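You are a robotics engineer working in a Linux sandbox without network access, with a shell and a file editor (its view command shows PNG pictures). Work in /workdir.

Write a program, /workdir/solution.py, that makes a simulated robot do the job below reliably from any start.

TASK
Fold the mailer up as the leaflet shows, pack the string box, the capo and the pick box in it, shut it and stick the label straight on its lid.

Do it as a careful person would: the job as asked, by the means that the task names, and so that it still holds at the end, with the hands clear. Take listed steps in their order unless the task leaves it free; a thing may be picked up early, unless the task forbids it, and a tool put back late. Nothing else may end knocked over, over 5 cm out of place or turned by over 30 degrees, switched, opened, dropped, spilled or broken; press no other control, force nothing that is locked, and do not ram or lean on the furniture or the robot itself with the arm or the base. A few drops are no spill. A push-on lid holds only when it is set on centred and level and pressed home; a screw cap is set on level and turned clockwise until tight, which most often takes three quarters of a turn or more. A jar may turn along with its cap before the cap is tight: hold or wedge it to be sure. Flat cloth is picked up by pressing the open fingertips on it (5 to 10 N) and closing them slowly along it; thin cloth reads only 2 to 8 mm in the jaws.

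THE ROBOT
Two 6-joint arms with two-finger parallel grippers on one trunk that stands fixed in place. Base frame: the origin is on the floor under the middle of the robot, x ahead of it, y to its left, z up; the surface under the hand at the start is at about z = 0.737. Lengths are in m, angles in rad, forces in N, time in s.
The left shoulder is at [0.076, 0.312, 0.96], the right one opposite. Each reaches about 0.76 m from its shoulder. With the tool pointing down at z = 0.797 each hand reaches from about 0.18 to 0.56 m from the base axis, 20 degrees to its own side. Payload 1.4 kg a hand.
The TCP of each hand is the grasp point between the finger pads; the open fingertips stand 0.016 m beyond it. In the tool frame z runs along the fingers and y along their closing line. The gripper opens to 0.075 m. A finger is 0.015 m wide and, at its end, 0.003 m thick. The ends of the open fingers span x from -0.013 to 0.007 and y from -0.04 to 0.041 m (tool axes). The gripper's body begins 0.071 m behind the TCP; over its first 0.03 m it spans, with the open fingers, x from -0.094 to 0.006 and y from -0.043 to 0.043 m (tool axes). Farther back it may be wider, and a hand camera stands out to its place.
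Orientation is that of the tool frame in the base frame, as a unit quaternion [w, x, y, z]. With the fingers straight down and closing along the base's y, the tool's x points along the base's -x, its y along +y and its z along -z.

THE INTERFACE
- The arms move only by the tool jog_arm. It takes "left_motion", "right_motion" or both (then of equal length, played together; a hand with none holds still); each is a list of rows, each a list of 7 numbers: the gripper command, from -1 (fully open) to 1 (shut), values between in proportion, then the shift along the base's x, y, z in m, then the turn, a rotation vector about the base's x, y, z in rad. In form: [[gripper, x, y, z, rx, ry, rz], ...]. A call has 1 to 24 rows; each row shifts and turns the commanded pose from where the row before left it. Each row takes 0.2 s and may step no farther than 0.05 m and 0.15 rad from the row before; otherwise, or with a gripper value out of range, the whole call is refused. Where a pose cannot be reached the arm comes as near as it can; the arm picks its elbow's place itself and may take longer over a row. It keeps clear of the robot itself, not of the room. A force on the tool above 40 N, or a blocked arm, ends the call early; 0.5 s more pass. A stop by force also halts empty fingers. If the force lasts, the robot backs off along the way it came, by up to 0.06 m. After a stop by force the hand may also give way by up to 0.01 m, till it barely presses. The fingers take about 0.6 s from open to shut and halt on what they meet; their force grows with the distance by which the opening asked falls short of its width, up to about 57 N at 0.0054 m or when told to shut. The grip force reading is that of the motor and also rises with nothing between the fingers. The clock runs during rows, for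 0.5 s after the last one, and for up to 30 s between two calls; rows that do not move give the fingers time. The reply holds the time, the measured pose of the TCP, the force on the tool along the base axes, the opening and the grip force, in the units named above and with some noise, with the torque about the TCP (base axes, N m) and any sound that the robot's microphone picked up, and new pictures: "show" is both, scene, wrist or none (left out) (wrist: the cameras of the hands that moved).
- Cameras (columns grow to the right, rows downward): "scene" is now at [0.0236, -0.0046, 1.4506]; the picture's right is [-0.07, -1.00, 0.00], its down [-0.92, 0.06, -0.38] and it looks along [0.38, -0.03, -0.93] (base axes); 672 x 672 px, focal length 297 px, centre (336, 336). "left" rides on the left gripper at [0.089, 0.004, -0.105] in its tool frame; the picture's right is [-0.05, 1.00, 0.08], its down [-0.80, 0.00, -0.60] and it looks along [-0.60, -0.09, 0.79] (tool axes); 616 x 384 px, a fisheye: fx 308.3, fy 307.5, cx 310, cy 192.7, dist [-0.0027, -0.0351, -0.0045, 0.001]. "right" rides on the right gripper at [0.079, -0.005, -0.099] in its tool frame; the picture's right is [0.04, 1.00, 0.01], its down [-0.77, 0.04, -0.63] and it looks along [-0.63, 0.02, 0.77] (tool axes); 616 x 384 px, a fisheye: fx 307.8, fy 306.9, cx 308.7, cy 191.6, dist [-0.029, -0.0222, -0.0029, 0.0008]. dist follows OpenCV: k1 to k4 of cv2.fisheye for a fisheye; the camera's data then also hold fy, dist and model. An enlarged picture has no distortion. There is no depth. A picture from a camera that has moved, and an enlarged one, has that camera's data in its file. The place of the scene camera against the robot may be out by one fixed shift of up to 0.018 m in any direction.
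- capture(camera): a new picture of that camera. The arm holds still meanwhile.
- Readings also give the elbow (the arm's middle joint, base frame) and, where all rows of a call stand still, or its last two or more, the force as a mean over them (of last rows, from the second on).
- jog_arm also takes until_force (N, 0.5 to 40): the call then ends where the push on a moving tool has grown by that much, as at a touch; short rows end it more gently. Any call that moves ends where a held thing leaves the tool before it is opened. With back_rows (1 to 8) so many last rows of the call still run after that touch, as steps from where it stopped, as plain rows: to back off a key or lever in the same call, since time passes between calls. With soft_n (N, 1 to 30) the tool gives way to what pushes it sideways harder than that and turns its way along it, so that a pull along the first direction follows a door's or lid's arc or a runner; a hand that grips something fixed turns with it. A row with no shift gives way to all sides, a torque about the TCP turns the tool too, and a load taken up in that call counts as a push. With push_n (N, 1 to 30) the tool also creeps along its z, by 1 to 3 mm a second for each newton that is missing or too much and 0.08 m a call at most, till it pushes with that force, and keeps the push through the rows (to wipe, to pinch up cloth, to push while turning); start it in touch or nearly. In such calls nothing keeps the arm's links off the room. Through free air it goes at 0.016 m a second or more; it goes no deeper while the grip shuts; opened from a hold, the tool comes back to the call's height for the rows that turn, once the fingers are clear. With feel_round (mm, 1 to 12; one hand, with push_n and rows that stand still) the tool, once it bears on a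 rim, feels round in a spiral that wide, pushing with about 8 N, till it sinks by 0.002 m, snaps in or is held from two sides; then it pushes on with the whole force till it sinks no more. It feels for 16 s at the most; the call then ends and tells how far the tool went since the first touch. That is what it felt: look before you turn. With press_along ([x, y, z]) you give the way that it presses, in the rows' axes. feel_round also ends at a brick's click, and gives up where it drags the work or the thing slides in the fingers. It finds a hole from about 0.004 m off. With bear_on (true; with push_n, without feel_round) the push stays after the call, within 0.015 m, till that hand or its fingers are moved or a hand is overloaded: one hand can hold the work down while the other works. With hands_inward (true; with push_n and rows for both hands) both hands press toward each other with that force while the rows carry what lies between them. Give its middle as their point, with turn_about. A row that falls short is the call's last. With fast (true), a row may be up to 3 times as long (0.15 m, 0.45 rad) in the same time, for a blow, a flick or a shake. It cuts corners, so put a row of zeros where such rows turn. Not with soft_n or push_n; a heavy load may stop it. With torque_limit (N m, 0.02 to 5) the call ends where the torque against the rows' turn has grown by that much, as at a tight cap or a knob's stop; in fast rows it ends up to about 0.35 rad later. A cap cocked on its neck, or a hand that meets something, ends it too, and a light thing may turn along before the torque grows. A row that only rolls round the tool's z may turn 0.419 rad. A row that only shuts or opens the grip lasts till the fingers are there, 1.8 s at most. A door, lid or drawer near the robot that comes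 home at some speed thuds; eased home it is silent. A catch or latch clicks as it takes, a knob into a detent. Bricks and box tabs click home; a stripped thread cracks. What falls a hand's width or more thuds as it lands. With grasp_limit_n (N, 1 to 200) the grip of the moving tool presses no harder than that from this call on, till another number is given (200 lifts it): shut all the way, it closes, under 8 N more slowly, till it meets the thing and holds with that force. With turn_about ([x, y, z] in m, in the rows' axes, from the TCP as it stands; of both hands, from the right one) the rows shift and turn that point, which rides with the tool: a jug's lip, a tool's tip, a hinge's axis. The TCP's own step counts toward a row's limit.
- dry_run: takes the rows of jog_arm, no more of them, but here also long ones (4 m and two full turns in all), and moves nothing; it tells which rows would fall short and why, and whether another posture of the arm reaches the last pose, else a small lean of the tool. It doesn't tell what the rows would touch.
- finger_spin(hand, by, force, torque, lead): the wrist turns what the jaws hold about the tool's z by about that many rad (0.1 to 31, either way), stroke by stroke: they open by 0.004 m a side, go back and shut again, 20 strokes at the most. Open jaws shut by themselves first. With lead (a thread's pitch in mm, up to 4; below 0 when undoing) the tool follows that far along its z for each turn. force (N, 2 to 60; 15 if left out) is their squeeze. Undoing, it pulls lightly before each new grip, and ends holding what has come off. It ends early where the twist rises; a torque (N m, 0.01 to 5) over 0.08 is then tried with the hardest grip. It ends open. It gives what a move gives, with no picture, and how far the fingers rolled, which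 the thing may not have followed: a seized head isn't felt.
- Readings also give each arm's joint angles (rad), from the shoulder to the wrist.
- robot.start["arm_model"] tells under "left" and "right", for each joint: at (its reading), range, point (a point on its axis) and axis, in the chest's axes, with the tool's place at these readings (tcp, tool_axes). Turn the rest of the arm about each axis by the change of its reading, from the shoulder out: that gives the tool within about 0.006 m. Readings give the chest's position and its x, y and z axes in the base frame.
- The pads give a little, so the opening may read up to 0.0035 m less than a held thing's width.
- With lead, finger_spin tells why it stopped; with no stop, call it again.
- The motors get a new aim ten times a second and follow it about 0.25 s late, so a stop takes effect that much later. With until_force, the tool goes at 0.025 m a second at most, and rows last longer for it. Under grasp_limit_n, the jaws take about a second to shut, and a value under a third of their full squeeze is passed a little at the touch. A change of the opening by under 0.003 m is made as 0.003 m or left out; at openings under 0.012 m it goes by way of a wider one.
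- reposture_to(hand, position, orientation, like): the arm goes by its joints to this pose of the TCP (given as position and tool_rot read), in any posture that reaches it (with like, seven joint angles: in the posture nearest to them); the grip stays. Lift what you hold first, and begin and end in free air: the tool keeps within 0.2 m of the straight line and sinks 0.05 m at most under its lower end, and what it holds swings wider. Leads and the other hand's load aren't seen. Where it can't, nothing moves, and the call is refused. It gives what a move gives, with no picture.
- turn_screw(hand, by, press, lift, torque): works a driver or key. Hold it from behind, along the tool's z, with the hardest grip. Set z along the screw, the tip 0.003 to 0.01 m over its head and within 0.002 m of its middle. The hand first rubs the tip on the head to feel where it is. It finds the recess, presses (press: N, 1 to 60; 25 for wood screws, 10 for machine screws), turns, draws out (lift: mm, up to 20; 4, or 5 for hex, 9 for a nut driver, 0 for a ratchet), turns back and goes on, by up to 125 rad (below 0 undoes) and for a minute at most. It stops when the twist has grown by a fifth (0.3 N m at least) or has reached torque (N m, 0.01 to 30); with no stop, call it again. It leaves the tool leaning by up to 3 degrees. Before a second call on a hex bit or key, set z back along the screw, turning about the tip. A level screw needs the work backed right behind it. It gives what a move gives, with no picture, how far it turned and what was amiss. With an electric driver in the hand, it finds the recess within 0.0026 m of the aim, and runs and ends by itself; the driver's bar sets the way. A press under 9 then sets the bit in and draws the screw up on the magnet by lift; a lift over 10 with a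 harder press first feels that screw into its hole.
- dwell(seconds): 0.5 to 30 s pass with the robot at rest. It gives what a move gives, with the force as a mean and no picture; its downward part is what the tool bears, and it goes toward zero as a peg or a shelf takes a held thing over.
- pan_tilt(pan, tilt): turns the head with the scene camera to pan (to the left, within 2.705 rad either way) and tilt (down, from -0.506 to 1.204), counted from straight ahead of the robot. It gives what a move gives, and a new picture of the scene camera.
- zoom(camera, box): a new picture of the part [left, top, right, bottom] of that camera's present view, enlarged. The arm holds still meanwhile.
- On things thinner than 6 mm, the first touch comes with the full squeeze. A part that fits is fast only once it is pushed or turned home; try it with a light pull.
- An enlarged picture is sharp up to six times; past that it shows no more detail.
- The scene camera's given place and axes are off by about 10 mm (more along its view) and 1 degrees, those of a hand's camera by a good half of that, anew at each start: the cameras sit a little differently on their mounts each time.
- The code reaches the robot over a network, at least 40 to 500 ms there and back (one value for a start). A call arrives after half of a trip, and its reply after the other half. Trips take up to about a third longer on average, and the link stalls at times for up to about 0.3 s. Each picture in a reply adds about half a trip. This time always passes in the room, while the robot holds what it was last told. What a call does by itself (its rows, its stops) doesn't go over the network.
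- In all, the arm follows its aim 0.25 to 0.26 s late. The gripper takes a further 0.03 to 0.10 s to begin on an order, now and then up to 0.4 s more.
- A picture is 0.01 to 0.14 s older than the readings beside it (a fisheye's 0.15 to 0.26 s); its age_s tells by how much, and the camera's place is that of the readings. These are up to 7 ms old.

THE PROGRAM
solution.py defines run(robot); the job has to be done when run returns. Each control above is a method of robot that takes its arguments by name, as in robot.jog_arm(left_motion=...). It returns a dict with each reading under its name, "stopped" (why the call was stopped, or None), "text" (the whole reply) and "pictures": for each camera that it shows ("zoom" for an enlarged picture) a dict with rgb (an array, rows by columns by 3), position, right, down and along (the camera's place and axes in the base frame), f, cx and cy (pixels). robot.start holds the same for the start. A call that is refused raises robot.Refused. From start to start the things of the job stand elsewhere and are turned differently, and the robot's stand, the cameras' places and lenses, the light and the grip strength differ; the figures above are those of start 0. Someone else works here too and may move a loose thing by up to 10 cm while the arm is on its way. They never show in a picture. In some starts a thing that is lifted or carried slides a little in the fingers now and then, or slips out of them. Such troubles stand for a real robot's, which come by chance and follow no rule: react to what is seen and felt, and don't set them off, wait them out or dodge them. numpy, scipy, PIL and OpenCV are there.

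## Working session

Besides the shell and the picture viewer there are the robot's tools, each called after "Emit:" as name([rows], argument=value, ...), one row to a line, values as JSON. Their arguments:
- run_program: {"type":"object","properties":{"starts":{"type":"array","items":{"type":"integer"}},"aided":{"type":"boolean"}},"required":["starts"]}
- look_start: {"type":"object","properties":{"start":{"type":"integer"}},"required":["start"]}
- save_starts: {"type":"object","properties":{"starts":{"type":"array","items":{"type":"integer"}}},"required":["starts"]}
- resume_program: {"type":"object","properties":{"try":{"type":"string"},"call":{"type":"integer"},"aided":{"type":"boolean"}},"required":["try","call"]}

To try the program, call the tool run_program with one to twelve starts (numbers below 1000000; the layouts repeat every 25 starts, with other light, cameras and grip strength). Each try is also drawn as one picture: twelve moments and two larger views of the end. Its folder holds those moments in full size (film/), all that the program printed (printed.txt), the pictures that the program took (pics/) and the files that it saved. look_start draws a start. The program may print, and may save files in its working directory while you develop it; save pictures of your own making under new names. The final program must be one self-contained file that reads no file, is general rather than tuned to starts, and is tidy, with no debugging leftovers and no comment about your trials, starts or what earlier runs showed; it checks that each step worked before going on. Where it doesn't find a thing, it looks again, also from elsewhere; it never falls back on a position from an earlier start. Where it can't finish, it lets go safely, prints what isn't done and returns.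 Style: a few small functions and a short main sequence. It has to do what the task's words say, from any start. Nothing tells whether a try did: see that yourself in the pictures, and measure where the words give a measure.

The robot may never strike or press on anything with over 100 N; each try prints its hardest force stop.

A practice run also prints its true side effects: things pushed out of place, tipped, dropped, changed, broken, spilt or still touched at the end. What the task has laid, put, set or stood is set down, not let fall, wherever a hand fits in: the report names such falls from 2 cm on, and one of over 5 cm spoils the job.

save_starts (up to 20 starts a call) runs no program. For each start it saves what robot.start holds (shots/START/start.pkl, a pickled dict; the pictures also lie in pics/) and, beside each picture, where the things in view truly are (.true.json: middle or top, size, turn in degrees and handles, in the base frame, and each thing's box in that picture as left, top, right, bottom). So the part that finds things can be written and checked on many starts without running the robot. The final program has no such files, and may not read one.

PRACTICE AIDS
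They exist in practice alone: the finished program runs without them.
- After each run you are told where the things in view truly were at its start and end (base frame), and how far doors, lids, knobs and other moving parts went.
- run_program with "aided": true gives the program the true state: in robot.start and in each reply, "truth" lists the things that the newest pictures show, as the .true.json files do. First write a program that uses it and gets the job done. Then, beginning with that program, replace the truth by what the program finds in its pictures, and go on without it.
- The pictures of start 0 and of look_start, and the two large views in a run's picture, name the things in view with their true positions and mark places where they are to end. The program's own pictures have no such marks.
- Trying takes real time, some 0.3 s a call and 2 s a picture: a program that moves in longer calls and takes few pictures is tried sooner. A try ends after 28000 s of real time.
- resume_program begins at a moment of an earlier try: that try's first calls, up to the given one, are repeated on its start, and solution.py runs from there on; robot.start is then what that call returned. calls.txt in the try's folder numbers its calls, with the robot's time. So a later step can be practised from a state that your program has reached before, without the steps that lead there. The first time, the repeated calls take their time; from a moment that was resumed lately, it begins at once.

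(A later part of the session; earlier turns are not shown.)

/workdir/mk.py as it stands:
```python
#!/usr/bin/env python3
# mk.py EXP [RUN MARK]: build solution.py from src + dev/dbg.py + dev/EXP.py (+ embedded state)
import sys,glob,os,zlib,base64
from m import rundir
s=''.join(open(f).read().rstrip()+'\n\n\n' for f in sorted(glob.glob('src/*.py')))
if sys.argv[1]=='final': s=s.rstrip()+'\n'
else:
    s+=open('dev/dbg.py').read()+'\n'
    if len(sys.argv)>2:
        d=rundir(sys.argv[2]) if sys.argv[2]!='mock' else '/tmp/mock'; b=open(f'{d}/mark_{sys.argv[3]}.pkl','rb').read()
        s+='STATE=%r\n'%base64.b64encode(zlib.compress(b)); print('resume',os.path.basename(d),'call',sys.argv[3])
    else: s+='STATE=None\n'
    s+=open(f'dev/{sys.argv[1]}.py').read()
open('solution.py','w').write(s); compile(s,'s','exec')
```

```bash
cd /workdir && cat dev/dbg.py && ./mk.py x42 102_start13 236
```

```text
# ---- development helpers
import pickle,base64,zlib,time,builtins,traceback,io
np.set_printoptions(suppress=True,precision=1,linewidth=170)
RIG=[None]
def MOCK(rig=None): return type((rig or RIG[0]).robot).__name__=='Mock'
def print(*a,**k):
    r=RIG[0]; a=(getattr(r,'n',0),)+a
    if r is None or MOCK(r): builtins.print(*a,**k)
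    else:
        with open('trace.txt','a') as f: builtins.print(*a,file=f,**k)
def wrap(owner,name):
    def deco(f):
        old=getattr(owner,name) if owner else globals()[name]
        def new(*a,**k): return f(old,*a,**k)
        if owner: setattr(owner,name,new)
        else: globals()[name]=new
    return deco
TRUTH={}
@wrap(Rig,'call')
def _(old,self,control,**k):
    RIG[0]=self; self.now.pop('truth',None); r=old(self,control,**k); self.n=getattr(self,'n',0)+1
    if 1:
        t=r.get('truth') or []; TRUTH.update({x['name']:dict(x,n=self.n) for x in (t['things'] if isinstance(t,dict) else t)})
    if control in('jog_arm','dwell'):
        extra=[l for l in r['text'].split('\n') if l and not l.startswith(('t:','left_','right_','chest','head','truth','left joints','right joints','pictures','stops so far'))]
        if r['stopped'] or extra: print('  !',(r['stopped'] or '')[:90],[e[:100] for e in extra if 'stopped' not in e[:12].lower()])
    return r
class PK(pickle.Pickler):
    def persistent_id(s,o):
        if isinstance(o,(Pose,Block)): return (type(o).__name__,tuple(o))
        if isinstance(o,(Arm,World)): return (type(o).__name__,{k:v for k,v in vars(o).items() if k!='prior'})
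        if isinstance(o,View): return ('View',{k:v for k,v in dict(vars(o),rgb=o.rgb.shape,hands=None,marks=None).items() if k not in('cues','clues')})
class UP_(pickle.Unpickler):
    def persistent_load(s,i):
        c=globals()[i[0]]
        if isinstance(i[1],tuple): return c(*i[1])
        o=c.__new__(c); vars(o).update(i[1])
        if c is View: o.rgb=np.zeros(o.rgb,np.uint8)
        return o
def mark(rig,name=None):
    if MOCK(rig) and name is None: return
    d={k:v for k,v in vars(rig).items() if k!='robot'}; d['now']={k:v for k,v in rig.now.items() if k not in('pictures','truth')}; d['TRUTH']=TRUTH
    with open(f'mark_{name or rig.n}.pkl','wb') as f: PK(f).dump(d)
def restore(robot):
    d=UP_(io.BytesIO(zlib.decompress(base64.b64decode(STATE)))).load(); TRUTH.update(d.pop('TRUTH'))
    if type(robot).__name__=="Mock": robot.resume(d)
    rig=RIG[0]=Rig.__new__(Rig); rig.robot=robot; vars(rig).update(d); rig.now.update(robot.start); rig.world.arms=rig.arms; rig.world.locked={k:rig.world.angle(k)+(k in('front','back') and isinstance(rig.world.locked,list)) for k in rig.world.locked}
    if MOCK(rig) and 'rundir' not in globals(): mock_vision(rig)
    return rig
SHORT={'front wall':'front','back wall':'back','lid':'lid','tuck flap':'tuck'}
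for s_,k_ in(('right','R'),('left','L')):
    for a_,b_ in(('front ear','fear'),('back ear','bear'),('outer wall','outer'),('wall top','top'),('inner wall','inner'),('lid wing','wing')): SHORT[s_+' '+a_]=b_+k_
def angles(): return {SHORT[n[7:]]:t['now'] for n,t in TRUTH.items() if n.startswith('mailer') and 'now' in t and t.get('n',0)>=RIG[0].n-1}
LAST={}
def box_error(rig):
    m=TRUTH.get('mailer')
    if not m: return ''
    e=rig.world.place()-[*m['centre'][:2],rad(m['yaw'])]; e=A([e[0]*1000,e[1]*1000,(np.degrees(e[2])+180)%360-180])
    return 'err %s'%e.round().astype(int)+(' TILT %s'%m['tilt'] if m['tilt']>1 else '')
def tell(rig,tag='',est=True):
    a=angles(); ch={k:v for k,v in sorted(a.items()) if abs(v-LAST.get(k,0))>1.5 or est and abs(v-rig.world.angle(k))>6}; LAST.update(ch); p=rig.world.place()
    print(' ',tag,'(%.3f %.3f %.0f)'%(p[0],p[1],np.degrees(p[2])),box_error(rig),' '.join(f'{k}={v:.0f}'+(f'~{rig.world.angle(k):.0f}' if est and abs(v-rig.world.angle(k))>2 else '') for k,v in ch.items()))
def overlay(rig,view,name):
    im=view.rgb.copy(); uv,good=view.marks
    for q,g in zip(uv,good): cv2.circle(im,(int(round(q[0])),int(round(q[1]))),1,(0,255,0) if g else (255,0,0),-1)
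    cv2.imwrite(f'ov_{rig.n:03d}_{name}.jpg',im[...,::-1])
def peek(rig,u=0,v=20,w=30,half=.2,tag='peek'):
    if not MOCK(rig): rig.close_view(rig.at(u,v,w),half); tell(rig,tag,False)
def show(rig,h,tag=''):
    R=rig.world.box()[0]
    print(tag,h[0],'at',rig.local(rig.pose(h)[0]).round().astype(int),'e',((rig.goal[h].p-rig.pose(h)[0])@R*1000).round().astype(int),'F',(A(rig.now[h+'_wrist_force'])@R).round().astype(int),'trim',(rig.trim[h]@R*1000).round().astype(int),'gap %.1f'%(rig.gap(h)*1000))
def describe(rig,P):
    R=rig.world.box()[0].T@P.R; b=-R[:,2]
    return f"{rig.local(P.p).round().astype(int)} t{np.degrees(np.arccos(min(b[2],1))):.0f}@{np.degrees(np.arctan2(b[1],b[0])):.0f} c@{np.degrees(np.arctan2(R[1,0],R[0,0])):.0f}"
def why(rig,h,options,card=None,n=2):
    card=rig.world.card() if card is None else card
    cost,balls=rig.rate(h,options,card,False); arm=rig.arms[h]
    sl=[arm.slack(arm.inverse(A([p.p for p in o[1]]),A([p.R for p in o[1]]))).min() for o in options]
    for i in np.lexsort((-A(sl),cost))[:n]:
        way=options[i][1]; q=arm.inverse(A([p.p for p in way]),A([p.R for p in way])); S=np.minimum(q-arm.range[:,0],arm.range[:,1]-q); c=balls[i,:,0]
        def at(M): k=np.unravel_index(M.argmin(),M.shape); return '%.0f@%d/%d'%(M.min()*1000,*k)
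        s='table '+at((c[...,2]-RADII-rig.at(0,0)[2])+(np.arange(len(RADII))<2))
        for name,b in rig.obstacles.items():
            D=b.distance(c)-RADII
            if D.min()<.02: s+=f' {name} '+at(D)
        print('   why',h[0],i,'cost %.1f d%.1f'%(cost[i],options[i][0]),'slack',at(S),s,'card',at(cKDTree(card).query(c)[0]-RADII+(np.arange(len(RADII))<2)),'|',describe(rig,way[len(way)//2]))
COST=[0]
@wrap(Rig,'weigh')
def _(old,self,plans,tips=0.0,least=np.inf):
    r=old(self,plans,tips,least)
    if least==np.inf: COST[:]=r[0],plans
    return r
def explain(rig,plans,ways):
    for h,(o,c) in plans.items(): why(rig,h,[x for x in o if x[1] is ways[h]] if ways else o,c)
@wrap(Rig,'best')
def _(old,self,plans,tips=0.0):
    try: w=old(self,plans,tips)
    except Trouble: print('  no plan','travel' if tips else ''); explain(self,plans,None); raise
    if not tips or COST[0]>25: print('  best %.0f'%COST[0],'travel' if tips else ' | '.join(h[0]+describe(self,w[h][0]) for h in w))
    if COST[0]>25: explain(self,plans,w)
    return w
@wrap(None,'make_room')
def _(old,rig,plans,wish):
    t=time.process_time(); p0=rig.world.place()
    try: w=old(rig,plans,wish)
    except Trouble: print('  no room'); explain(rig,plans,None); raise
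    R,tt=motion(p0,rig.world.place()); now={h:([(0,w[h])],plans[h][1]@R.T+tt) for h in plans}
    c=rig.weigh(now)[0]
    print('  plan %.0f %.0fs'%(c,time.process_time()-t),' | '.join(h[0]+describe(rig,w[h][0]) for h in plans))
    if c>15: explain(rig,now,None)
    return w
@wrap(None,'move_mailer')
def _(old,rig,goal):
    print('  MOVE to (%.3f %.3f %.0f)'%(*goal[:2],np.degrees(goal[2])),'crowd',crowding(rig,np.linspace(rig.world.place(),goal,5))); old(rig,goal)
@wrap(World,'see')
def _(old,self,view,*a,**k):
    rig=RIG[0]
    if rig is not None and MOCK(rig) and not hasattr(rig,'offline'): return True
    p=self.place(); x0=self.x.copy(),self.P.copy(); r=old(self,view,*a,**k); d=self.place()-p
    if rig is not None and not MOCK(rig) and not LOOKING and rig.stage!='finding the things': record(rig,view.name,x0,None)
    if rig is None or MOCK(rig): return r
    overlay(rig,view,view.name[0])
    if not r or view.share<.7 or np.linalg.norm(d[:2])>.0025 or abs(d[2])>.02: print('   see',view.name,'%.2f'%view.share,'n',len(view.marks[0]),(d*[1000,1000,57.3]).round(1),box_error(rig))
    return r
@wrap(None,'look')
def _(old,rig,*a):
    if MOCK(rig) and not hasattr(rig,'offline'): return
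    x0=rig.world.x.copy(),rig.world.P.copy(); LOOKING.append(rig.n+1)
    try: old(rig,*a)
    finally:
        n=LOOKING.pop(); tell(rig,'look')
        if not MOCK(rig): record(rig,'zoom',x0,[{k:list(v) for k,v in c.items()} for c in a],n)
LOOKING=[]; CHEAT=False
def record(rig,name,x0,searches,n=None):
    with open('data.pkl','ab') as f: pickle.dump(dict(n=n or rig.n,name=name,x=x0[0],P=x0[1],searches=searches,stage=rig.stage,now={k:v for k,v in rig.now.items() if k not in('pictures','truth','text')},angles=angles(),box=TRUTH.get('mailer'),after=rig.world.x.copy(),locked=dict(rig.world.locked)),f)
FMAX={h:0 for h in HANDS}
@wrap(Rig,'move')
def _(old,self,ways,*a,**k):
    old(self,ways,*a,**k)
    for h in HANDS: FMAX[h]=max(FMAX[h],np.linalg.norm(self.now[h+'_wrist_force']))
    if k.get('wait',0)>=10 and not MOCK(self) and TRUTH: tell(self,' peak',False)
@wrap(None,'let_go')
def _(old,rig):
    if not MOCK(rig) and TRUTH: tell(rig,' done F%.0f/%.0f'%tuple(FMAX.values()),False)
    FMAX.update({h:0 for h in HANDS}); old(rig)
@wrap(None,'persist')
def _(old,rig,what,step,*a):
    def st(n):
        mark(rig); print('-',what,n,'t=%.0f'%rig.now['t']); step(n)
    return old(rig,what,st,*a)
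@wrap(None,'locate')
def _(old,rig,name,near):
    if MOCK(rig) and not hasattr(rig,'offline'): rig.park(); return rig.obstacles[name]
    b=old(rig,name,near); t=TRUTH.get(name)
    if t:
        e=(b.middle-t['centre'])*1000; dy=(np.degrees(np.arctan2(b.axes[1,0],b.axes[0,0]))-t['yaw']-90*(name=='label')+90)%180-90
        if np.linalg.norm(e)>4 or abs(dy)>2.5 or t['tilt']>2: print('  locate',name,'err',e,'%.1f'%dy,'tilt',t['tilt'])
    return b
_pose,_gap,_heard=Rig.pose,Rig.gap,Rig.heard
Rig.pose=lambda s,h: (s.goal[h].p.copy(),s.goal[h].R) if MOCK(s) else _pose(s,h)
Rig.gap=lambda s,h: max(s.goal[h].gap,.04 if s.stage.startswith('pack') else .0022) if MOCK(s) else _gap(s,h)
Rig.heard=lambda s,n: 1 if MOCK(s) else _heard(s,n)
def true_block(t,turn=0): return Block(A(t['centre']),rot(UP*rad((t['yaw']+turn+90)%180-90)),A(t['size'])[[1,0,2] if turn else [0,1,2]]/2)
def mock_vision(rig):
    global find_item,find_label
    seen=[]; find_label=lambda view,*a: (seen.append(1) if view.name!="scene" else None) or (rig.obstacles["label"] if seen else None)
    find_item=lambda name,*a: rig.obstacles[name]; World.search=lambda *a: 0
def mock_bearings(rig):
    T={t['name']:t for t in rig.robot.start['truth']}; m=T['mailer']; w=rig.world; rig.turn_head(0,1.15)
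    w.x[w.BOX]=[*m['centre'][:2],m['centre'][2]-.0014,0,0,rad(m['yaw'])]; w.reset(slice(None),w.x,0); middle=rig.at(0,0)
    for n in ITEMS: rig.obstacles[n]=true_block(T[n])
    note_label(rig,true_block(T['label'],90))
    rig.obstacles['tray']=true_block(T['spares tray']) if 'spares tray' in T else Block(rig.obstacles['capo'].middle*LEVEL+middle*UP,frame(UP,x=rig.obstacles['pick box'].middle-rig.obstacles['string box'].middle),A([.143,.085,.005]))
    view=rig.head; yaws=np.arcsin(rig.obstacles['label'].axes[1,0])+rad(np.arange(-6,7,1.5))
    rig.table=find_border(view,-brownness(view.rgb),.8,middle-[.17,0,0],(.11,.01),yaws)
    rig.obstacles["leaflet"]=find_border(view,whiteness(view.rgb),.36,rig.table.middle,(.04,.08),yaws)
    mock_vision(rig)
    rig.park()
def drive(robot,last=None,first=None):
    rig=RIG[0]=restore(robot) if STATE else Rig(robot); todo=list(steps()); names=[n for n,_ in todo]
    todo=todo[names.index(first or getattr(rig,'stage',names[0])):]; t0=time.time(); ok='ok'
    try:
        for name,step in todo:
            rig.stage=name; rig.n=getattr(rig,'n',0); mark(rig)
            (mock_bearings if MOCK(rig) and step is get_bearings else step)(rig)
            if step is get_bearings: tell(rig,'bearings'); print('  table',(rig.table.middle-rig.table.axes[:,0]*.5)*1000,'leaflet',(rig.obstacles['leaflet'].middle-rig.obstacles['leaflet'].axes[:,0]*.5)*1000)
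            if MOCK(rig): mark(rig,name.replace(' ','_'))
            if last and last in name: break
    except Exception as e:
        ok='FAILED '+name+': '+repr(e); print('ERROR',ok,[(f.name,f.lineno) for f in traceback.extract_tb(e.__traceback__) if f.name not in('new','_','st')][1:])
    if not MOCK(rig): mark(rig)
    print('END',ok,'t=%.0f real %.0f cpu %.0f'%(rig.now['t'],time.time()-t0,time.process_time()))
    return rig
@wrap(None,'prise')
def _(old,rig,hand,way):
    old(rig,hand,way)
    if not MOCK(rig): tell(rig,' prised',False)
@wrap(None,'pinch')
def _(old,rig,hand,*a):
    try: old(rig,hand,*a)
    except Trouble:
        show(rig,hand); rig.view(hand); tell(rig,' nopinch',False); raise
@wrap(None,'press_label')
def _(old,rig):
    def rep():
        if MOCK(rig): return
        v=rig.close_view(rig.at(0,0),.16); b=find_label(v,rig.at(0,0,LID_TOP)-UP*LABEL_HEIGHT,.13); t=TRUTH.get('label'); m=TRUTH.get('mailer')
        print('  label seen',b and (rig.local(b.middle),np.degrees(np.arcsin(b.axes[:,0]@rig.way(1,0))).round(1)),'true',t and ((A(t['centre'])-m['centre'])@rot(UP*rad(m['yaw']))*1000,round(t['yaw']-m['yaw'],1)))
    rep(); old(rig); rep()
def lidstate(rig,tag=''):
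    a=angles(); print('   ',tag,' '.join(f'{k}={a[k]:.0f}' for k in('front','back','lid','tuck','wingL','wingR') if k in a),box_error(rig))
def watching(*names):
    def _w(self,hand,drift):
        a=angles(); show(self,hand,' '.join(f'{k}={a[k]:.0f}' for k in names if k in a))
    Rig.watch=_w
resume 102_start13 call 236
```

Emit:
resume_program(try="102_start13", call=236, aided=true)

```text
start 13: the program ran to its end; ended at 479 s after 36 calls; force stops 0; side effects: pa mailer is still touched; pa mailer left back ear is still touched; picture: runs/108_start13/film.png
truly, at the start (base frame, m): mailer middle [0.399, 0.083, 0.751], turned -89.0 degrees; string box middle [0.335, 0.376, 0.764], turned -79.0 degrees; mailer inside top [0.403, 0.083, 0.753], turned -89.0 degrees; capo middle [0.419, 0.398, 0.765], turned -76.0 degrees; pick box middle [0.491, 0.401, 0.765], turned -145.0 degrees; label middle [0.572, -0.274, 0.825], turned -74.0 degrees; mailer right front ear middle [0.313, -0.04, 0.751], turned to -0.0 degrees (shut 90.0, open 0.0); mailer left inner wall middle [0.397, 0.27, 0.751], turned to 0.0 degrees (shut 90.0, open 0.0); mailer left wall top middle [0.398, 0.24, 0.751], turned to 0.0 degrees (shut 90.0, open 0.0); mailer front wall middle [0.31, 0.082, 0.751], turned to 0.0 degrees (shut 90.0, open 0.0); mailer left front ear middle [0.31, 0.204, 0.751], turned to -0.0 degrees (shut 90.0, open 0.0); mailer left outer wall middle [0.398, 0.209, 0.751], turned to 0.0 degrees (shut 90.0, open 0.0); spares tray middle [0.419, 0.398, 0.755], turned -76.0 degrees; mailer right outer wall middle [0.4, -0.043, 0.751], turned to 0.0 degrees (shut 90.0, open 0.0); mailer right wall top middle [0.401, -0.074, 0.751], turned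 to 0.0 degrees (shut 90.0, open 0.0); mailer right inner wall middle [0.401, -0.104, 0.751], turned to 0.0 degrees (shut 90.0, open 0.0)
truly, at the end (base frame, m): mailer middle [0.449, 0.025, 0.751], turned -83.0 degrees; string box middle [0.335, 0.376, 0.764], turned -79.0 degrees; mailer inside top [0.453, 0.026, 0.753], turned -83.0 degrees; capo middle [0.419, 0.398, 0.765], turned -76.0 degrees; label middle [0.572, -0.274, 0.825], turned -74.0 degrees; mailer left back ear middle [0.503, 0.101, 0.778], turned to 171.5 degrees (shut 90.0, open 0.0); mailer back wall middle [0.516, 0.034, 0.778], turned to 77.3 degrees (shut 90.0, open 0.0); mailer right outer wall middle [0.465, -0.1, 0.751], turned to 0.0 degrees (shut 90.0, open 0.0); mailer right front ear middle [0.395, -0.105, 0.776], turned to -10.7 degrees (shut 90.0, open 0.0); mailer left outer wall middle [0.433, 0.15, 0.751], turned to -0.0 degrees (shut 90.0, open 0.0); mailer front wall middle [0.384, 0.017, 0.778], turned to 81.4 degrees (shut 90.0, open 0.0); mailer left front ear middle [0.399, 0.112, 0.781], turned to 94.7 degrees (shut 90.0, open 0.0); mailer right back ear middle [0.534, -0.087, 0.776], turned to -6.4 degrees (shut 90.0, open 0.0); mailer left lid wing middle [0.52, 0.143, 0.865], turned to 1.4 degrees (shut 90.0, open 0.0); mailer lid middle [0.534, 0.036, 0.864], turned to 1.2 degrees (shut 90.0, open 0.0); mailer left wall top middle [0.429, 0.181, 0.751], turned to 1.3 degrees (shut 90.0, open 0.0)
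truly, parts that move: mailer right front ear turns from 90 (shut) to 0 (open) degrees: -0 at the start, -10.7 to -0 on the way, -10.7 at the end; mailer left inner wall turns from 90 (shut) to 0 (open) degrees: 0 at the start, 0 to 1.3 on the way, 1.3 at the end; mailer left wall top turns from 90 (shut) to 0 (open) degrees: 0 at the start, 0 to 1.3 on the way, 1.3 at the end; mailer front wall turns from 90 (shut) to 0 (open) degrees: 0 at the start, 0 to 81.4 on the way, 81.4 at the end; mailer left front ear turns from 90 (shut) to 0 (open) degrees: -0 at the start, -0 to 94.7 on the way, 94.7 at the end; mailer left outer wall turns from 90 (shut) to 0 (open) degrees: 0 at the start, 0 to 0 on the way, -0 at the end; mailer right outer wall turns from 90 (shut) to 0 (open) degrees: 0 at the start, 0 to 0 on the way, 0 at the end; mailer right wall top turns from 90 (shut) to 0 (open) degrees: 0 at the start, -0.3 to 0 on the way, -0.3 at the end
```

```bash
cd /workdir && cat runs/108_start13/trace.txt
```

```text
236   plan 10 2s l[-161   97   59] t32@-180 c@-96 | r[58 -4 21] t43@-38 c@-105
244    see left 0.73 n 217 [ 4.1  1.3 -0.2] err [2 0 0]
244 83.2199813666802 -2.0655899296677434
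245 [-161   97   59] t32@180 c@-96 e [-1. -1. -1.] -3.2 82.0 1.4 err [2 0 0]
248 [-145   97   33] t32@180 c@-96 e [ 0. -1. -2.] -3.2 82.0 1.4 err [2 0 0]
251 [-129   97    8] t32@180 c@-96 e [ 1. -1. -3.] -3.2 82.0 1.4 err [2 0 0]
254 [-137   73   11] t40@160 c@-100 e [-1. -1. -3.] -3.2 None 1.4 err [2 0 0]
257 [-139   62   12] t40@160 c@-100 e [0. 1. 4.] 10.2 82.0 None err [2 0 0]
260 [-137   51   13] t40@180 c@-96 e [-0. -5.  2.] 19.4 82.0 None err [2 0 0]
263 [-133   41   15] t48@-160 c@-89 e [-0. -4.  2.] 33.3 None None err [2 0 0]
264 [-125   31   16] t56@-160 c@-86 e [ 2. -6.  0.] 46.4 None None err [2 0 0]
265 [-115   25   16] t56@-140 c@-81 e [ 3. -4.  4.] 60.9 None None err [2 0 0]
266 [-103   21   17] t56@-140 c@-104 e [ 4. -3.  3.] 74.7 None None err [2 0 0]
267 [-94  20  17] t48@-140 c@-165 e [ 4. -1.  2.] 92.1 None None err [2 0 0]
268 [-84  21  17] t40@-140 c@175 e [ 4. -2. -0.] 108.3 None None err [2 0 0]
269 [-73  26  16] t40@-140 c@175 e [6. 2. 3.] 120.5 79.9 None err [2 0 0]
270 [-65  32  16] t32@-120 c@178 e [5. 3. 4.] 137.2 79.5 None err [2 0 0]
271 [-58  41  14] t32@-100 c@-179 e [3. 3. 2.] 153.7 78.5 None err [2 0 0]
272 [-53  53  13] t40@-100 c@180 e [ 0.  1. -0.] 171.5 77.3 1.4 err [2 0 0]
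```

```bash
cd /workdir && cat allmock tr mo; (./allmock > /tmp/allmock.out 2>&1 &) ; cat src/j_pack.py src/k_lid.py src/l_label.py
```

```text
#!/bin/sh
mkdir -p /tmp/ml; cp solution.py /tmp/ml/sol.py
seq ${1:-0} ${2:-24} | OMP_NUM_THREADS=1 OPENBLAS_NUM_THREADS=1 xargs -P2 -I{} sh -c 'SOL=/tmp/ml/sol.py python3 dev/mock.py {} > /tmp/ml/{}.txt 2>&1'
#!/bin/sh
# tr RUN [from [to]]
grep -v 'look ([^)]*) err \[ *-\?[012] *-\?[012] *-\?[01]\] *$\| why \| see \| best \|locate\| plan [0-9] ' runs/$1/trace.txt | awk -v a=${2:-0} -v b=${3:-99999} '$1>=a && $1<=b' | sed 's/err \[ *-\?[012] *-\?[012] *-\?[01]\]//; s/  */ /g; s/crowd.*//; s/ t=[0-9]*$//; s/\(peak\|prised\|done F[0-9/]*\) ([^)]*)/\1/; s/folding the //; s/raising the //; s/: the force on the tool passed.*//' | cut -c1-170
#!/bin/sh
./mk.py "$@" && python3 dev/mock.py ${S:-13}
# ---------------------------------------------------------------- packing

SLOT = {"string box": 52, "pick box": -54, "capo": -2}      # where each thing goes, along u (mm)


def pick_options(thing):
    """Ways to take a thing by its sides."""
    middle, axes, half = thing
    for quarter, lean, side in product(range(4), (-30, -15, 0, 15, 25, 35), (0, -7, 7, -14, 14)):
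        width, base = 2 * half[1 - quarter % 2], axes @ rot(UP * quarter * np.pi / 2)
        grip = Pose(middle + UP * (0.007 - half[2]), rot(base[:, 0] * rad(side)) @ base @ rot([0, -rad(lean), 0]) @ DOWN)
        ready = grip.moved(gap=min(width + 0.026, OPEN))
        if width < 0.063:
            yield (lean / 25) ** 2 + (side / 5) ** 2 + 3 * (quarter % 2), Way(
                near=[ready.moved(UP * h) for h in (0.075, 0.022)], take=[ready, grip], lift=[grip.moved(UP * h) for h in (0.025, 0.085)])


def place_options(rig, thing, grip, u):
    """Ways to set a thing that is held in this grip down in the mailer, its length from front to back."""
    across, level = np.arctan2(*(rig.way(0, 1) @ thing.axes)[1::-1]), unit(grip.R[:, 1] * LEVEL)
    width = 2 * thing.half @ np.abs(level @ thing.axes)
    for v, turn in product((4, -4, -12), (across, across + np.pi)):
        place = Pose(rig.at(u, v, CARD + 7 + abs(u) / 25), rot(rig.way(0, -1) * u / 440) @ rot(UP * turn) @ rot(np.cross(grip.R[:, 1], level)) @ grip.R)
        if v - thing.half[0] * 1000 > -48:
            yield (4 - v) / 10, Way(near=[place.moved(UP * h) for h in (0.08, 0.026)], lower=[place],
                                    leave=[place.moved(UP * h, gap=width + 0.007) for h in (0, 0.07)])


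def plan_packing(rig, name):
    """The hand, and its ways to take a thing and to set it down."""
    thing, card, plans = rig.obstacles.pop(name), rig.world.card(), []
    picks = list(pick_options(thing))
    for hand in HANDS:
        for (_, pick), cost in zip(picks, rig.rate(hand, picks, card)[0]):
            places = list(place_options(rig, thing, pick.take[1], SLOT[name]))
            R, t = motion(rig.world.place(), FOR_SIDES - [0, 0.08 * SIDE[hand], 0])
            elsewhere = rig.rate(hand, [(dislike + 15, way.carried(R, t)) for dislike, way in places], card @ R.T + t)[0].min()
            plans.append((cost + min(rig.rate(hand, places, card)[0].min(), elsewhere, 200), hand, pick, places))
    rig.obstacles[name] = thing
    cost, hand, pick, places = min(plans, key=lambda plan: plan[0])
    if cost == np.inf:
        raise Trouble("no hand reaches it")
    return hand, pick, make_room(rig, {hand: (places, card)}, FOR_SIDES)[hand]


def put_in(rig, name):
    world, thing, (hand, pick, place) = rig.world, rig.obstacles[name], plan_packing(rig, name)

    def check_grip():
        if rig.gap(hand) < 0.015:
            raise Trouble("it is not in the fingers")
    rig.travel({hand: pick[0]})
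    seen = find_item(name, rig.view(hand), thing.middle * LEVEL + rig.at(0, 0) * UP, 0.08)
    make_sure(rig, is_near(seen, thing), thing.middle)
    pick = pick.carried(np.eye(3), ((seen or thing).middle - thing.middle) * LEVEL)
    rig.move({hand: pick.near})
    rig.settle(hand)
    rig.move({hand: pick.take[:1]}, step=0.012)
    rig.move({hand: pick.take[1:]}, wait=6, grasp_limit_n=10)
    rig.move({hand: pick.lift}, step=0.02)
    check_grip()
    try:
        rig.travel({hand: place[0]}, thing.half[0])
        check_mailer(rig)
    except Trouble:
        rig.travel({hand: pick[-1]}, thing.half[0])
        rig.move({hand: pick[::-1]}, step=0.012)
        raise
    rig.move({hand: place.near}, step=0.02)
    rig.settle(hand)
    check_grip()
    rig.move({hand: place.lower}, step=0.01)
    rig.move({hand: place.leave}, step=0.015)
    rig.obstacles[name] = thing._replace(middle=place.lower[0].p)


def pack(rig, name):
    def is_in(_):
        thing = rig.obstacles[name] = locate(rig, name, rig.obstacles[name].middle)
        look(rig)
        return abs(rig.local(thing.middle)[0] - SLOT[name]) < 15 and abs(rig.local(thing.middle)[1]) < 45
    is_in(0)
    persist(rig, f"packing the {name}", lambda _: put_in(rig, name), is_in, 5)
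    del rig.obstacles[name]
# ---------------------------------------------------------------- the lid

LID = ["lid", "tuck", "wingL", "wingR"]


def backstop(rig, hand):
    """The plan by which a hand stands its shut fingers on the table right behind the back wall."""
    s, options = SIDE[hand], []
    for u, tilt, away, far in product((38, 48), (44, 52), (0.02, 0.15), ((0.08, 0.035, 0), (0.045, 0.025, 0.05), (0, 0.02, 0.07))):
        hold = pressing(rig.at(s * u, 74, 1), tilted(rig, (s, away), tilt, (0, -1)), 10)
        near = [hold[0].moved(rig.world.box()[0] @ (A(far) * [s, 1, 1])), hold[0].moved(rig.way(s, 0.4) * 0.01)]
        options.append(((u - 38) / 10 + 5 * away + 30 * far[2], Way(near=near, hold=hold[1:])))
    return options, rig.world.card(["back"])


def wing_options(rig, hand, wanted):
    """Ways to take a wing of the standing lid by its faces from above and bend it in."""
    name, s = "wing" + END[hand], SIDE[hand]
    wing, start = crease(rig, name, 198), rig.world.angle(name)
    for lean, peak in product((50, 58, 65), (wanted, wanted - 8)):
        def held(angle, gap=0.0):
            return Pose(wing.at(29, angle), wing.tool(angle, -s * lean, s), gap)
        yield (lean - 50) / 4 + (wanted - peak) / 2, Way(
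            pinch=[held(start, 0.04).back(0.05), held(start, 0.04), held(start)], bend=[held(angle) for angle in np.linspace(start, peak, 8)[1:]],
            leave=[held(90), held(90, 0.03), held(90, 0.03).back(0.06)])


def tuck_options(rig, hand, wanted):
    """Ways to take the tuck flap by its faces and bend it forward."""
    s, a, b = SIDE[hand], rig.world.angle("lid"), rig.world.angle("tuck")
    for u, lean, camera, peak in product((0, s * 25), (0, 15, 30, 42), (1, -1), wanted - A([0, 9, 18])):
        lid = crease(rig, "lid", u)

        def held(angle, bend, radius=27, gap=0.0):
            return Pose(lid.next(119.5, angle).at(radius, angle + bend), lid.tool(angle + bend, s * lean, camera), gap)
        yield (lean / 30) ** 2 + (wanted - peak) / 4 + abs(u) / 50, Way(
            pinch=[held(a, b, 75, 0.05), held(a, b, gap=0.05), held(a, b)],
            bend=[held(*angles) for angles in np.linspace((a, b), (-6, peak), 6)[1:]],
            leave=[held(0, 0.58 * peak, radius, gap) for radius, gap in ((27, 0), (27, 0.04), (75, 0.04))])


def fold_flap(rig, hand, name, options, peak, least):
    """Bend a wing or the tuck flap until it stays at the least angle."""
    world = rig.world

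    def step(tries):
        way = set_to(rig, FOR_LID, hand, (options(rig, hand, peak + 6 * tries), world.card(LID)), backstop(rig, OTHER[hand]))
        pinch(rig, hand, way.pinch, 0.02)
        rig.move({hand: way.bend}, step=0.015, wait=22)
        rig.move({hand: way.leave}, step=0.02)
        world.expect(**{name: least + 5})

    def is_bent(tries):
        look(rig, {"lid": range(-10, 21, 2), name: range(0, 111, 4)})
        return world.angle(name) > least - 3 * tries
    persist(rig, f"folding the lid's {'tuck flap' if name == 'tuck' else hand + ' wing'}", step, is_bent)


def nearer_hand(rig):
    return LEFT if rig.at(0, 0)[1] > -0.02 else RIGHT


def crease_options(rig, hand):
    """Ways to push the bent tuck flap on under the lid with one finger, till both fingers have the fold between them."""
    s, a, b = SIDE[hand], rig.world.angle("lid"), rig.world.angle("tuck")
    lid = crease(rig, "lid", -s * 40)
    for lean, camera in product((0, 12, 24, 34), (1, -1)):
        push = [Pose(lid.next(119.5, angle).at(36, angle + bend, -CARD / 2) - gap / 2 * lid.along(tool + 90),
                     lid.tool(tool, s * lean, camera), gap, force * rig.way(0, 1, -1.5))
                for angle, bend, tool, gap, force in np.linspace((a, b, 10, 0.055, 0), (41, 120, 22, 0.042, 3.5), 5)]
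        yield (lean / 20) ** 2, Way(near=[push[0].moved(-far * lid.along(min(a + b, 75) + 110)) for far in (0.06, 0.007)], push=push,
                                    leave=[push[-1].eased(gap=0.06), push[-1].back(0.08, gap=OPEN)])


def crease_tuck(rig, gap):
    """Squeeze the tuck flap against the lid; the narrower the gap, the farther it stays bent."""
    world, hand = rig.world, nearer_hand(rig)
    way = set_to(rig, FOR_LID, hand, (crease_options(rig, hand), world.card(LID)), backstop(rig, OTHER[hand]))
    rig.move({hand: way.near})
    rig.settle(hand)
    rig.track(hand, way.push, 0.016)
    rig.move({hand: [rig.goal[hand].moved(gap=gap)]}, wait=22, grasp_limit_n=200)
    rig.trim[hand] *= 0
    rig.push(hand, way.leave, step=0.015)
    world.expect(lid=20, tuck=95)


def shut_options(rig, hand):
    """Ways to take the lid by its front fold, steer the tuck flap in behind the front wall and press the lid home with one finger."""
    lid, start = crease(rig, "lid", 0), rig.world.angle("lid")
    for lean, camera, tilt in product((0, 12, 24, 34), (1, -1), (39, 32)):
        def fork(angle, tool, gap):
            return Pose(lid.at(90, angle, -CARD / 2) + gap / 2 * lid.along(tool + 90), lid.tool(tool, SIDE[hand] * lean, camera), gap)
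        seat, home = fork(start, max(start - 38, -8), 0.042), fork(91, 0, 0.06)
        yield (lean / 20) ** 2 + (39 - tilt) / 2, Way(
            near=[seat.back(0.08), seat.back(0.015)], lower=[seat, fork(56, 22, 0.04)], insert=[fork(56, 22, 0.029), fork(77, tilt, 0.029)],
            home=[fork(78, 18, 0.036), fork(81, 0, 0.06), home], leave=[home.moved(UP * 0.07)])


def lead_lid_down(rig):
    world, hand = rig.world, nearer_hand(rig)
    way = make_room(rig, {hand: (list(shut_options(rig, hand)), world.card(LID + ["front"]))}, FOR_LID)[hand]
    rig.travel({hand: way[0]})
    check_mailer(rig)
    rig.move({hand: way.near}, grasp_limit_n=200)
    rig.settle(hand)
    rig.track(hand, way.lower)
    rig.move({hand: way.insert[:1]}, wait=3)
    rig.track(hand, way.insert + way.home)
    rig.move({hand: [way.home[-1].moved(force=-5 * UP)]}, step=0.012, wait=15)
    rig.trim[hand] *= 0
    rig.move({hand: way.leave}, step=0.02)
    world.expect(lid=89)


def shut_lid(rig):
    world = rig.world
    for hand in (RIGHT, LEFT):
        fold_flap(rig, hand, "wing" + END[hand], wing_options, 154, 79)
    fold_flap(rig, nearer_hand(rig), "tuck", tuck_options, 105, 38)

    def step(tries):
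        if world.angle("tuck") < 70 or tries == 3:
            crease_tuck(rig, 0.018 * (tries < 3))
        else:
            lead_lid_down(rig)

    def is_shut(_):
        look(rig, {"lid": range(0, 93, 3), "tuck": range(40, 111, 7)})
        return world.angle("lid") > 84
    persist(rig, "shutting the lid", step, is_shut, 7)
    world.fix(back=90, lid=90, tuck=90, wingL=90, wingR=90)
# ---------------------------------------------------------------- the label

LABEL_U, LID_TOP = 17, 57       # where the leaflet has the label, and the shut lid's height (mm)


def peel_options(label):
    """Ways to take the label by the edge that stands up from the feeder."""
    edge = Hinge(label.middle - 0.025 * label.axes[:, 0], label.axes[:, 1], -label.axes[:, 0])
    for angle, lean in product((35, 42, 49, 56, 62), (0, -8, 8)):
        grip = Pose(edge.at(5, 35), edge.tool(angle, lean, -1))
        ready = grip.moved(gap=0.062 * np.sin(rad(angle)))
        yield (angle - 35) / 4 + abs(lean) / 2, Way(near=[ready.back(0.04), ready.back(0.003)], take=[grip.moved(gap=0.02), grip],
                                                   peel=[grip.moved(UP * 0.1)])


def lay_options(rig, grip, label):
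    """Ways to lay the held label on the lid, far end first, and to draw the fingers off its near end."""
    square = rig.world.box()[0] @ rot(UP * np.pi / 2) @ label.axes.T @ grip.R
    for tilt in (50, 42, 34):
        R = rot(rig.way(1, 0) * (rad(tilt) - np.arctan2(square[:, 2] @ rig.way(0, 1), -square[2, 2]))) @ square
        lay = [Pose(rig.at(LABEL_U, 46 - r * np.cos(a), LID_TOP + r * np.sin(a)), R) for a, r in np.linspace((rad(92 - tilt), 77), (rad(4), 73), 6)]
        free = lay[-1].moved(R[:, 1] * np.sign(R[2, 1]) * 0.006, gap=0.012)
        yield (50 - tilt) / 4, Way(near=[lay[0].moved(UP * h) for h in (0.07, 0.015)], lay=lay, open=[free],
                                   leave=[free.moved(rig.way(0, -1) * 0.044), free.moved(rig.way(0, -1) * 0.044 + UP * 0.03)])


def peel_label(rig, way):
    label = rig.obstacles["label"]
    rig.travel({RIGHT: way[0]})
    seen = find_label(rig.view(RIGHT), label.middle * LEVEL + rig.at(0, 0) * UP, 0.1)
    make_sure(rig, is_near(seen, label), label.middle)
    rig.move({RIGHT: way.near}, step=0.012)
    rig.settle(RIGHT)
    rig.move({RIGHT: way.take}, wait=4, grasp_limit_n=200)
    rig.move({RIGHT: way.peel}, step=0.006)
    if rig.gap(RIGHT) < 0.0001:
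        raise Trouble("it is not in the fingers")


def stick_label(rig):
    world, things = rig.world, rig.obstacles
    label, feeder = things.pop("label"), things.pop("feeder")
    try:
        peel = rig.best({RIGHT: (list(peel_options(label)), world.card())})[RIGHT]
    finally:
        things.update(label=label, feeder=feeder)

    def plans():
        return {RIGHT: (list(lay_options(rig, peel.take[-1], label)), world.card(LID + ["front"])),
                LEFT: (pin_options(rig, [(0, LABEL_U, 25)], 6, LID_TOP), world.card())}
    make_room(rig, plans(), FOR_LID)
    peel_label(rig, peel)
    world.find(rig.close_view(rig.at(0, 0), 0.25))
    ways = rig.best(plans())
    rig.travel({RIGHT: ways[RIGHT][0]}, 0.07)
    rig.move({RIGHT: ways[RIGHT].near}, step=0.012)
    rig.settle(RIGHT)
    rig.move({RIGHT: ways[RIGHT].lay}, step=0.005)
    rig.travel({LEFT: ways[LEFT][0]})
    take_hold(rig, {LEFT: ways[LEFT]})
    rig.move({RIGHT: ways[RIGHT].open}, wait=3)
    rig.move({RIGHT: ways[RIGHT].leave}, step=0.005)


def press_label(rig):
    """Press the label down all over, from the end that stuck first."""
    hand = nearer_hand(rig)
    options = [((tilt / 25) ** 2, Way(presses=[press[k] for v, u in product((38, 19, 0, -19, -38), (-17, 17))
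                                               for press in [pressing(rig.at(LABEL_U + u, v, LID_TOP), R, 5)] for k in (0, 1, 2, 1, 0)]))
               for tilt, R in LEANS[::3]]
    way = rig.best({hand: (options, rig.world.card())})[hand]
    rig.travel({hand: way[0]})
    rig.move({hand: way}, step=0.007)
    rig.park()


def label_lid(rig):
    def is_on(_):
        look(rig)
        if find_label(rig.close_view(rig.at(0, 0), 0.16), rig.at(0, 0, LID_TOP) - UP * LABEL_HEIGHT, 0.13):
            return True
        note_label(rig, locate(rig, "label", rig.obstacles["label"].middle))
    is_on(0)
    persist(rig, "sticking the label on", lambda _: stick_label(rig), is_on)
    press_label(rig)
```

```bash
cd /workdir && pkill -f allmock; pkill xargs; pkill -f dev/mock.py; sleep 1; cat dev/all.py; ./mk.py all && (./allmock > /tmp/allmock.out 2>&1 &) ; sleep 200; tail -qn1 /tmp/ml/[0-5].txt; grep -c MOVE /tmp/ml/[0-5].txt
```

```text
def run(robot): drive(robot)
mock calls 473 t 887.0000000000001
mock calls 505 t 935.1999999999999
mock calls 485 t 896.8000000000002
mock calls 469 t 859.0
mock calls 522 t 978.3000000000003
/tmp/ml/0.txt:7
/tmp/ml/1.txt:11
/tmp/ml/2.txt:9
/tmp/ml/3.txt:7
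/tmp/ml/4.txt:0
/tmp/ml/5.txt:13
```

```bash
cd /workdir && grep -v "why\|best" /tmp/ml/3.txt | cut -c1-150; grep "MOVE\|^[0-9]* - " /tmp/ml/2.txt | cut -c1-60 | awk '/MOVE/{print prev; print} {prev=$0}' | uniq
```

```text
2   bearings (0.443 0.141 -94) err [0 0 0] 
2   table [255.  135.  743.6] leaflet [765.  235.  743.6]
2 - raising the front wall 0 t=3
2   plan 0 1s l[-134  -82   25] t6@-180 c@-90 | r[ 20 -48  21] t15@-26 c@-116
24 - raising the front wall 1 t=43
24   plan 0 0s l[ -23 -105   60] t31@-120 c@-7 | r[15 10 21] t43@4 c@-86
49 - raising the back wall 0 t=73
49   MOVE to (0.403 0.071 -84) crowd [0.2 0.  0.  0.  0. ]
60   MOVE to (0.410 0.060 -74) crowd [0.  0.  0.2 0.2 0.6]
69   plan 0 5s l[-134   82   25] t6@180 c@-90 | r[20 48 21] t15@-86 c@-147
92 - raising the back wall 1 t=150
92   plan 1 1s l[-160  192   54] t64@-174 c@-85 | r[130 -15  21] t30@-46 c@-136
106 - raising the back wall 2 t=175
106   plan 0 0s l[-106  198  135] t68@-177 c@-88 | r[186   0  21] t30@-76 c@-139
120 - folding the left front ear in 0 t=206
120   plan 7 2s l[-145  -90   68] t16@-120 c@173 | r[40 -4 21] t30@-76 c@-76
133 - folding the left back ear in 0 t=233
133   plan 14 3s l[-167   86   62] t32@160 c@-89 | r[58 -4 21] t43@-46 c@-84
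146 - folding the right front ear in 0 t=259
146   plan 6 0s r[ 141 -110   61] t32@-80 c@176 | l[-40  -4  21] t30@-106 c@-106
159 - folding the right back ear in 0 t=283
159   plan 240 9s r[142  87  67] t16@-40 c@-107 | l[-58  -4  21] t30@-106 c@-72
173 - folding the left side wall 0 t=314
173   MOVE to (0.430 0.020 -90) crowd [0.6 0.  0.  0.  0. ]
183   plan 14 10s l[-195   -8   25] t10@-127 c@-89 | r[58 -4 21] t30@-76 c@-76
206 - folding the left side wall 1 t=381
206   plan 9 2s l[-131  -32   69] t28@-99 c@-87 | r[58 -4 21] t30@-60 c@-60
229 - folding the right side wall 0 t=414
229   plan 25 2s r[195  -8  25] t10@-53 c@-91 | l[-95 -50  73] t26@-90 c@-90
252 - folding the right side wall 1 t=463
252   plan 14 1s r[131 -32  69] t28@-81 c@-93 | l[-95 -50  73] t26@-90 c@-90
275 - packing the string box 0 t=497
275   plan 2 0s l[52 -4 92] t26@-104 c@-87
289 - packing the pick box 0 t=519
289   plan 2 0s l[-54 -12  92] t26@-75 c@-93
302 - packing the capo 0 t=541
302   plan 0 0s l[-2  4 90] t35@-90 c@-90
315 - folding the lid's right wing 0 t=563
315   MOVE to (0.410 -0.060 -90) crowd [0. 0. 0. 0. 0.]
324   plan 8 1s r[148  64 176] t40@1 c@-1 | l[-118  109   19] t44@171 c@-94
338 - folding the lid's left wing 0 t=609
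338   MOVE to (0.380 0.010 -98) crowd [0. 0. 0. 0. 0.]
347   MOVE to (0.370 0.040 -106) crowd [0. 0. 0. 0. 0.]
356   plan 9 1s l[-142   65  180] t32@178 c@-179 | r[93 99 69] t52@9 c@-85
371 - folding the lid's tuck flap 0 t=671
371   plan 6 1s l[  0  66 251] t42@179 c@1 | r[93 99 69] t52@9 c@-85
385 - shutting the lid 0 t=699
385   plan 6 1s l[ 40  97 261] t26@-161 c@-4 | r[93 99 69] t52@9 c@-85
407 - shutting the lid 1 t=731
407   plan 4 0s l[-45  24 211] t35@167 c@6
429 - sticking the label on 0 t=758
429   MOVE to (0.430 -0.000 -90) crowd [0. 0. 0. 0. 0.]
438   plan 3 2s r[ 17 -11 179] t50@-90 c@-0 | l[17 25 75] t55@166 c@-149
469 END ok t=859 real 61 cpu 60
mock calls 469 t 859.0
2 - raising the front wall 0 t=2
2   MOVE to (0.409 0.069 -82) crowd [7.6 2.6 0.1 0.  0.1]
11   MOVE to (0.430 0.020 -98) crowd [0.1 3.7 7.6 6.4 4.5]
69 - raising the back wall 0 t=110
69   MOVE to (0.410 0.060 -74) crowd [ 4.5 10.6 10.6  7.   0
185 - folding the left side wall 0 t=340
185   MOVE to (0.410 -0.000 -98) crowd [ 0.6 10.  10.6  3.4 
325 - folding the lid's right wing 0 t=585
325   MOVE to (0.390 -0.020 -82) crowd [0. 0. 0. 0. 0.]
348 - folding the lid's left wing 0 t=630
348   MOVE to (0.370 0.050 -86) crowd [0. 0. 0. 0. 0.]
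357   MOVE to (0.370 0.100 -90) crowd [0. 0. 0. 0. 0.]
438 - sticking the label on 0 t=785
438   MOVE to (0.430 0.030 -82) crowd [0. 0. 0. 0. 0.]
447   MOVE to (0.430 0.020 -74) crowd [0. 0. 0. 0. 0.]
```

```bash
cd /workdir && cat /tmp/wg.py dev/off.py; grep -n "set_to(\|make_room(" src/*.py | cut -c1-60; cat dev/mock.py
```

```text
exec(open('/workdir/dev/off.py').read())
print=builtins.print
rig=load('102_start3',564); w=rig.world
for k in ('tray','leaflet','label','feeder'): rig.obstacles.pop(k)
for hand in (RIGHT,LEFT):
  for yaw in (-105,-90,-75):
   for x in (.36,.40,.44):
    row=[]
    for y in (-.12,-.06,0,.06,.12):
        w.x[w.PLACE]=x,y,rad(yaw); o=list(wing_options(rig,hand,154)),w.card(LID)
        row.append('%4.0f/%4.0f/%4.0f'%(rig.rate(hand,*o)[0].min(),rig.weigh({hand:o,OTHER[hand]:backstop(rig,OTHER[hand])})[0],rig.weigh({hand:o,OTHER[hand]:hold_for_side(rig,hand,8)})[0]))
    print(hand[0],yaw,x,' | '.join(row).replace(' ',''))
  w.x[w.PLACE]=.4,0,rad(-90); why(rig,hand,list(wing_options(rig,hand,154)),w.card(LID),3)
  w.expect(wingR=87)
"""offline: load src + dbg, restore a mark, load a picture as a View"""
import sys,glob,json,pickle,zlib,base64,os
sys.path.insert(0,'/workdir'); sys.path.insert(0,'/workdir/dev')
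from PIL import Image
from m import rundir
from mock import Mock
exec(compile(''.join(open(f).read()+'\n' for f in sorted(glob.glob('/workdir/src/*.py')))+open('/workdir/dev/dbg.py').read(),'all','exec'))
def load(run,name):
    global STATE
    d=rundir(run) if run!='mock' else '/tmp/mock'
    STATE=base64.b64encode(zlib.compress(open(f'{d}/mark_{name}.pkl','rb').read())); r=restore(Mock(int(d.split('start')[-1])%25 if run!='mock' else 13)); r.offline=1; return r
def picture(rig,run,pic):
    f=glob.glob(f'{rundir(run)}/pics/{pic}*.png')[0]; d=json.load(open(f[:-3]+'json')); d['rgb']=A(Image.open(f).convert('RGB'))
    n=f[:-4].split('_')[-1]; return View(d,'scene' if n=='zoom' else n,rig.now,rig.arms)
def mockrig(n):
    rig=RIG[0]=Rig(Mock(n)); rig.stage=''; mock_bearings(rig); return rig
def records(run):
    out=[]
    with open(rundir(run)+'/data.pkl','rb') as f:
        while True:
            try: out.append(dict(pickle.load(f),run=run))
            except EOFError: return out
def stage(rig,r):
    rig.now.update(r['now']); rig.world.x,rig.world.P=r['x'].copy(),r['P'].copy(); rig.n=r['n']; return rig.world.aim(picture(rig,r['run'],picname(r['run'],r['n'])))
def picname(run,n):
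    d=rundir(run); calls=[int(l.split()[0]) for l in open(d+'/calls.txt') if l.split()[3] in('zoom','capture','pan_tilt')]
    pics=sorted((os.path.basename(f)[:-4] for f in glob.glob(d+'/pics/*.png') if '/000_' not in f),key=lambda s:int(s.split('_')[0]))
    return pics[calls.index(n)-len(calls)]
def sheet(ims,cols,w):
    ims=[cv2.resize(i,(w,i.shape[0]*w//i.shape[1]),interpolation=cv2.INTER_AREA) for i in ims]; h=max(i.shape[0] for i in ims)
    M=np.zeros((h*-(-len(ims)//cols),w*cols,3),np.uint8)
    for k,i in enumerate(ims): M[k//cols*h:k//cols*h+i.shape[0],k%cols*w:k%cols*w+w]=i if i.ndim==3 else i[...,None]
    Image.fromarray(M).save('/tmp/a.png')
src/g_hold.py:170:def make_room(rig, plans, wish):
src/g_hold.py:234:def set_to(rig, wish, hand, work, hold):
src/g_hold.py:237:    ways = make_room(rig, {hand: (list(wor
src/h_walls.py:69:    way = set_to(rig, FOR_WALLS, LEFT, (ti
src/h_walls.py:96:    way = set_to(rig, FOR_WALLS, LEFT, (fr
src/h_walls.py:126:    way = set_to(rig, FOR_WALLS, LEFT, (l
src/h_walls.py:150:    way = set_to(rig, FOR_WALLS, LEFT, (l
src/i_sides.py:35:        way = set_to(rig, FOR_SIDES, hand,
src/i_sides.py:69:    way = set_to(rig, FOR_SIDES, hand, (si
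src/i_sides.py:114:    way = set_to(rig, FOR_SIDES, hand, (s
src/j_pack.py:43:    return hand, pick, make_room(rig, {hand
src/k_lid.py:47:        way = set_to(rig, FOR_LID, hand, (op
src/k_lid.py:78:    way = set_to(rig, FOR_LID, hand, (crease
src/k_lid.py:102:    way = make_room(rig, {hand: (list(shut_
src/l_label.py:51:    make_room(rig, plans(), FOR_LID)
"""kinematic stand-in for the robot: catches crashes and out-of-reach rows"""
import sys,pickle,json,runpy,os,numpy as np
sys.path.insert(0,'/workdir/dev')
from base import *
class Refused(Exception): pass
class Mock:
    Refused=Refused
    def __init__(s,n):
        s.start=pickle.load(open(f'/workdir/shots/{n}/start.pkl','rb'))
        T={}
        for c in['scene','left','right']:
            for t in json.load(open(f'/workdir/shots/{n}/pics/000_{c}.true.json'))['things']: T[t['name']]=t
        s.start['truth']=list(T.values()); s.r=dict(s.start); s.k={h:Kin(s.start,h) for h in('left','right')}; s.n=0; s.t=0
        s.c={h:(A(s.r[h+'_position']),quat(s.r[h+'_tool_rot'])) for h in s.k}
    def resume(s,d):
        s.r.update(d['now']); s.start=dict(s.r); s.c={h:(p-R@A([-.002,0,.016]),R) for h,(p,R) in d['sent'].items()}
    def reply(s,text=''):
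        s.n+=1; r=dict(s.r); r['text']=text; r['stopped']=None; r['t']=s.t; r['pictures']=dict(s.start['pictures'],zoom=s.start['pictures']['scene']); return r
    def jog_arm(s,left_motion=None,right_motion=None,**k):
        text=[]
        for h,rows in(('left',left_motion),('right',right_motion)):
            if rows is None: continue
            assert 1<=len(rows)<=24
            p,R=s.c[h]; q=A(s.r[h+'_joint angles'])[J]; bad=None
            for i,row in enumerate(rows):
                row=A(row); assert abs(row[0])<=1 and np.linalg.norm(row[1:4])<=.05 and np.linalg.norm(row[4:])<=.15,row
                p=p+row[1:4]; R=rotv(row[4:])@R; q,e=s.k[h].ik(p,R,q,.004)
                if e>1e-3:
                    bad=bad or f'{h} hand out of reach row {i} q {np.round(q,2)} e {e:.3f}'; p,R=s.k[h].fk(q)[:2]
            if bad: text.append(bad)
            s.c[h]=(p,R); qq=np.zeros(7); qq[J]=q; s.r[h+'_joint angles']=list(qq); s.r[h+'_position']=list(p); x=Rot.from_matrix(R).as_quat(); s.r[h+'_tool_rot']=[x[3],*x[:3]]
            s.r[h+'_finger_gap']=.075*(1-rows[-1][0])/2
        s.t+=.2*len(left_motion or right_motion)+.5
        return s.reply('\n'.join(text))
    def __getattr__(s,n): return lambda **k:s.reply()
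if __name__=='__main__':
    os.makedirs('/tmp/mock',exist_ok=True); os.chdir('/tmp/mock')
    import traceback; sys.excepthook=lambda t,v,b:print("ERROR",repr(v),[(f.name,f.lineno) for f in traceback.extract_tb(b)][1:])
    m=Mock(int(sys.argv[1])); runpy.run_path(os.environ.get('SOL','/workdir/solution.py'))['run'](m); print('mock calls',m.n,'t',m.t)
```

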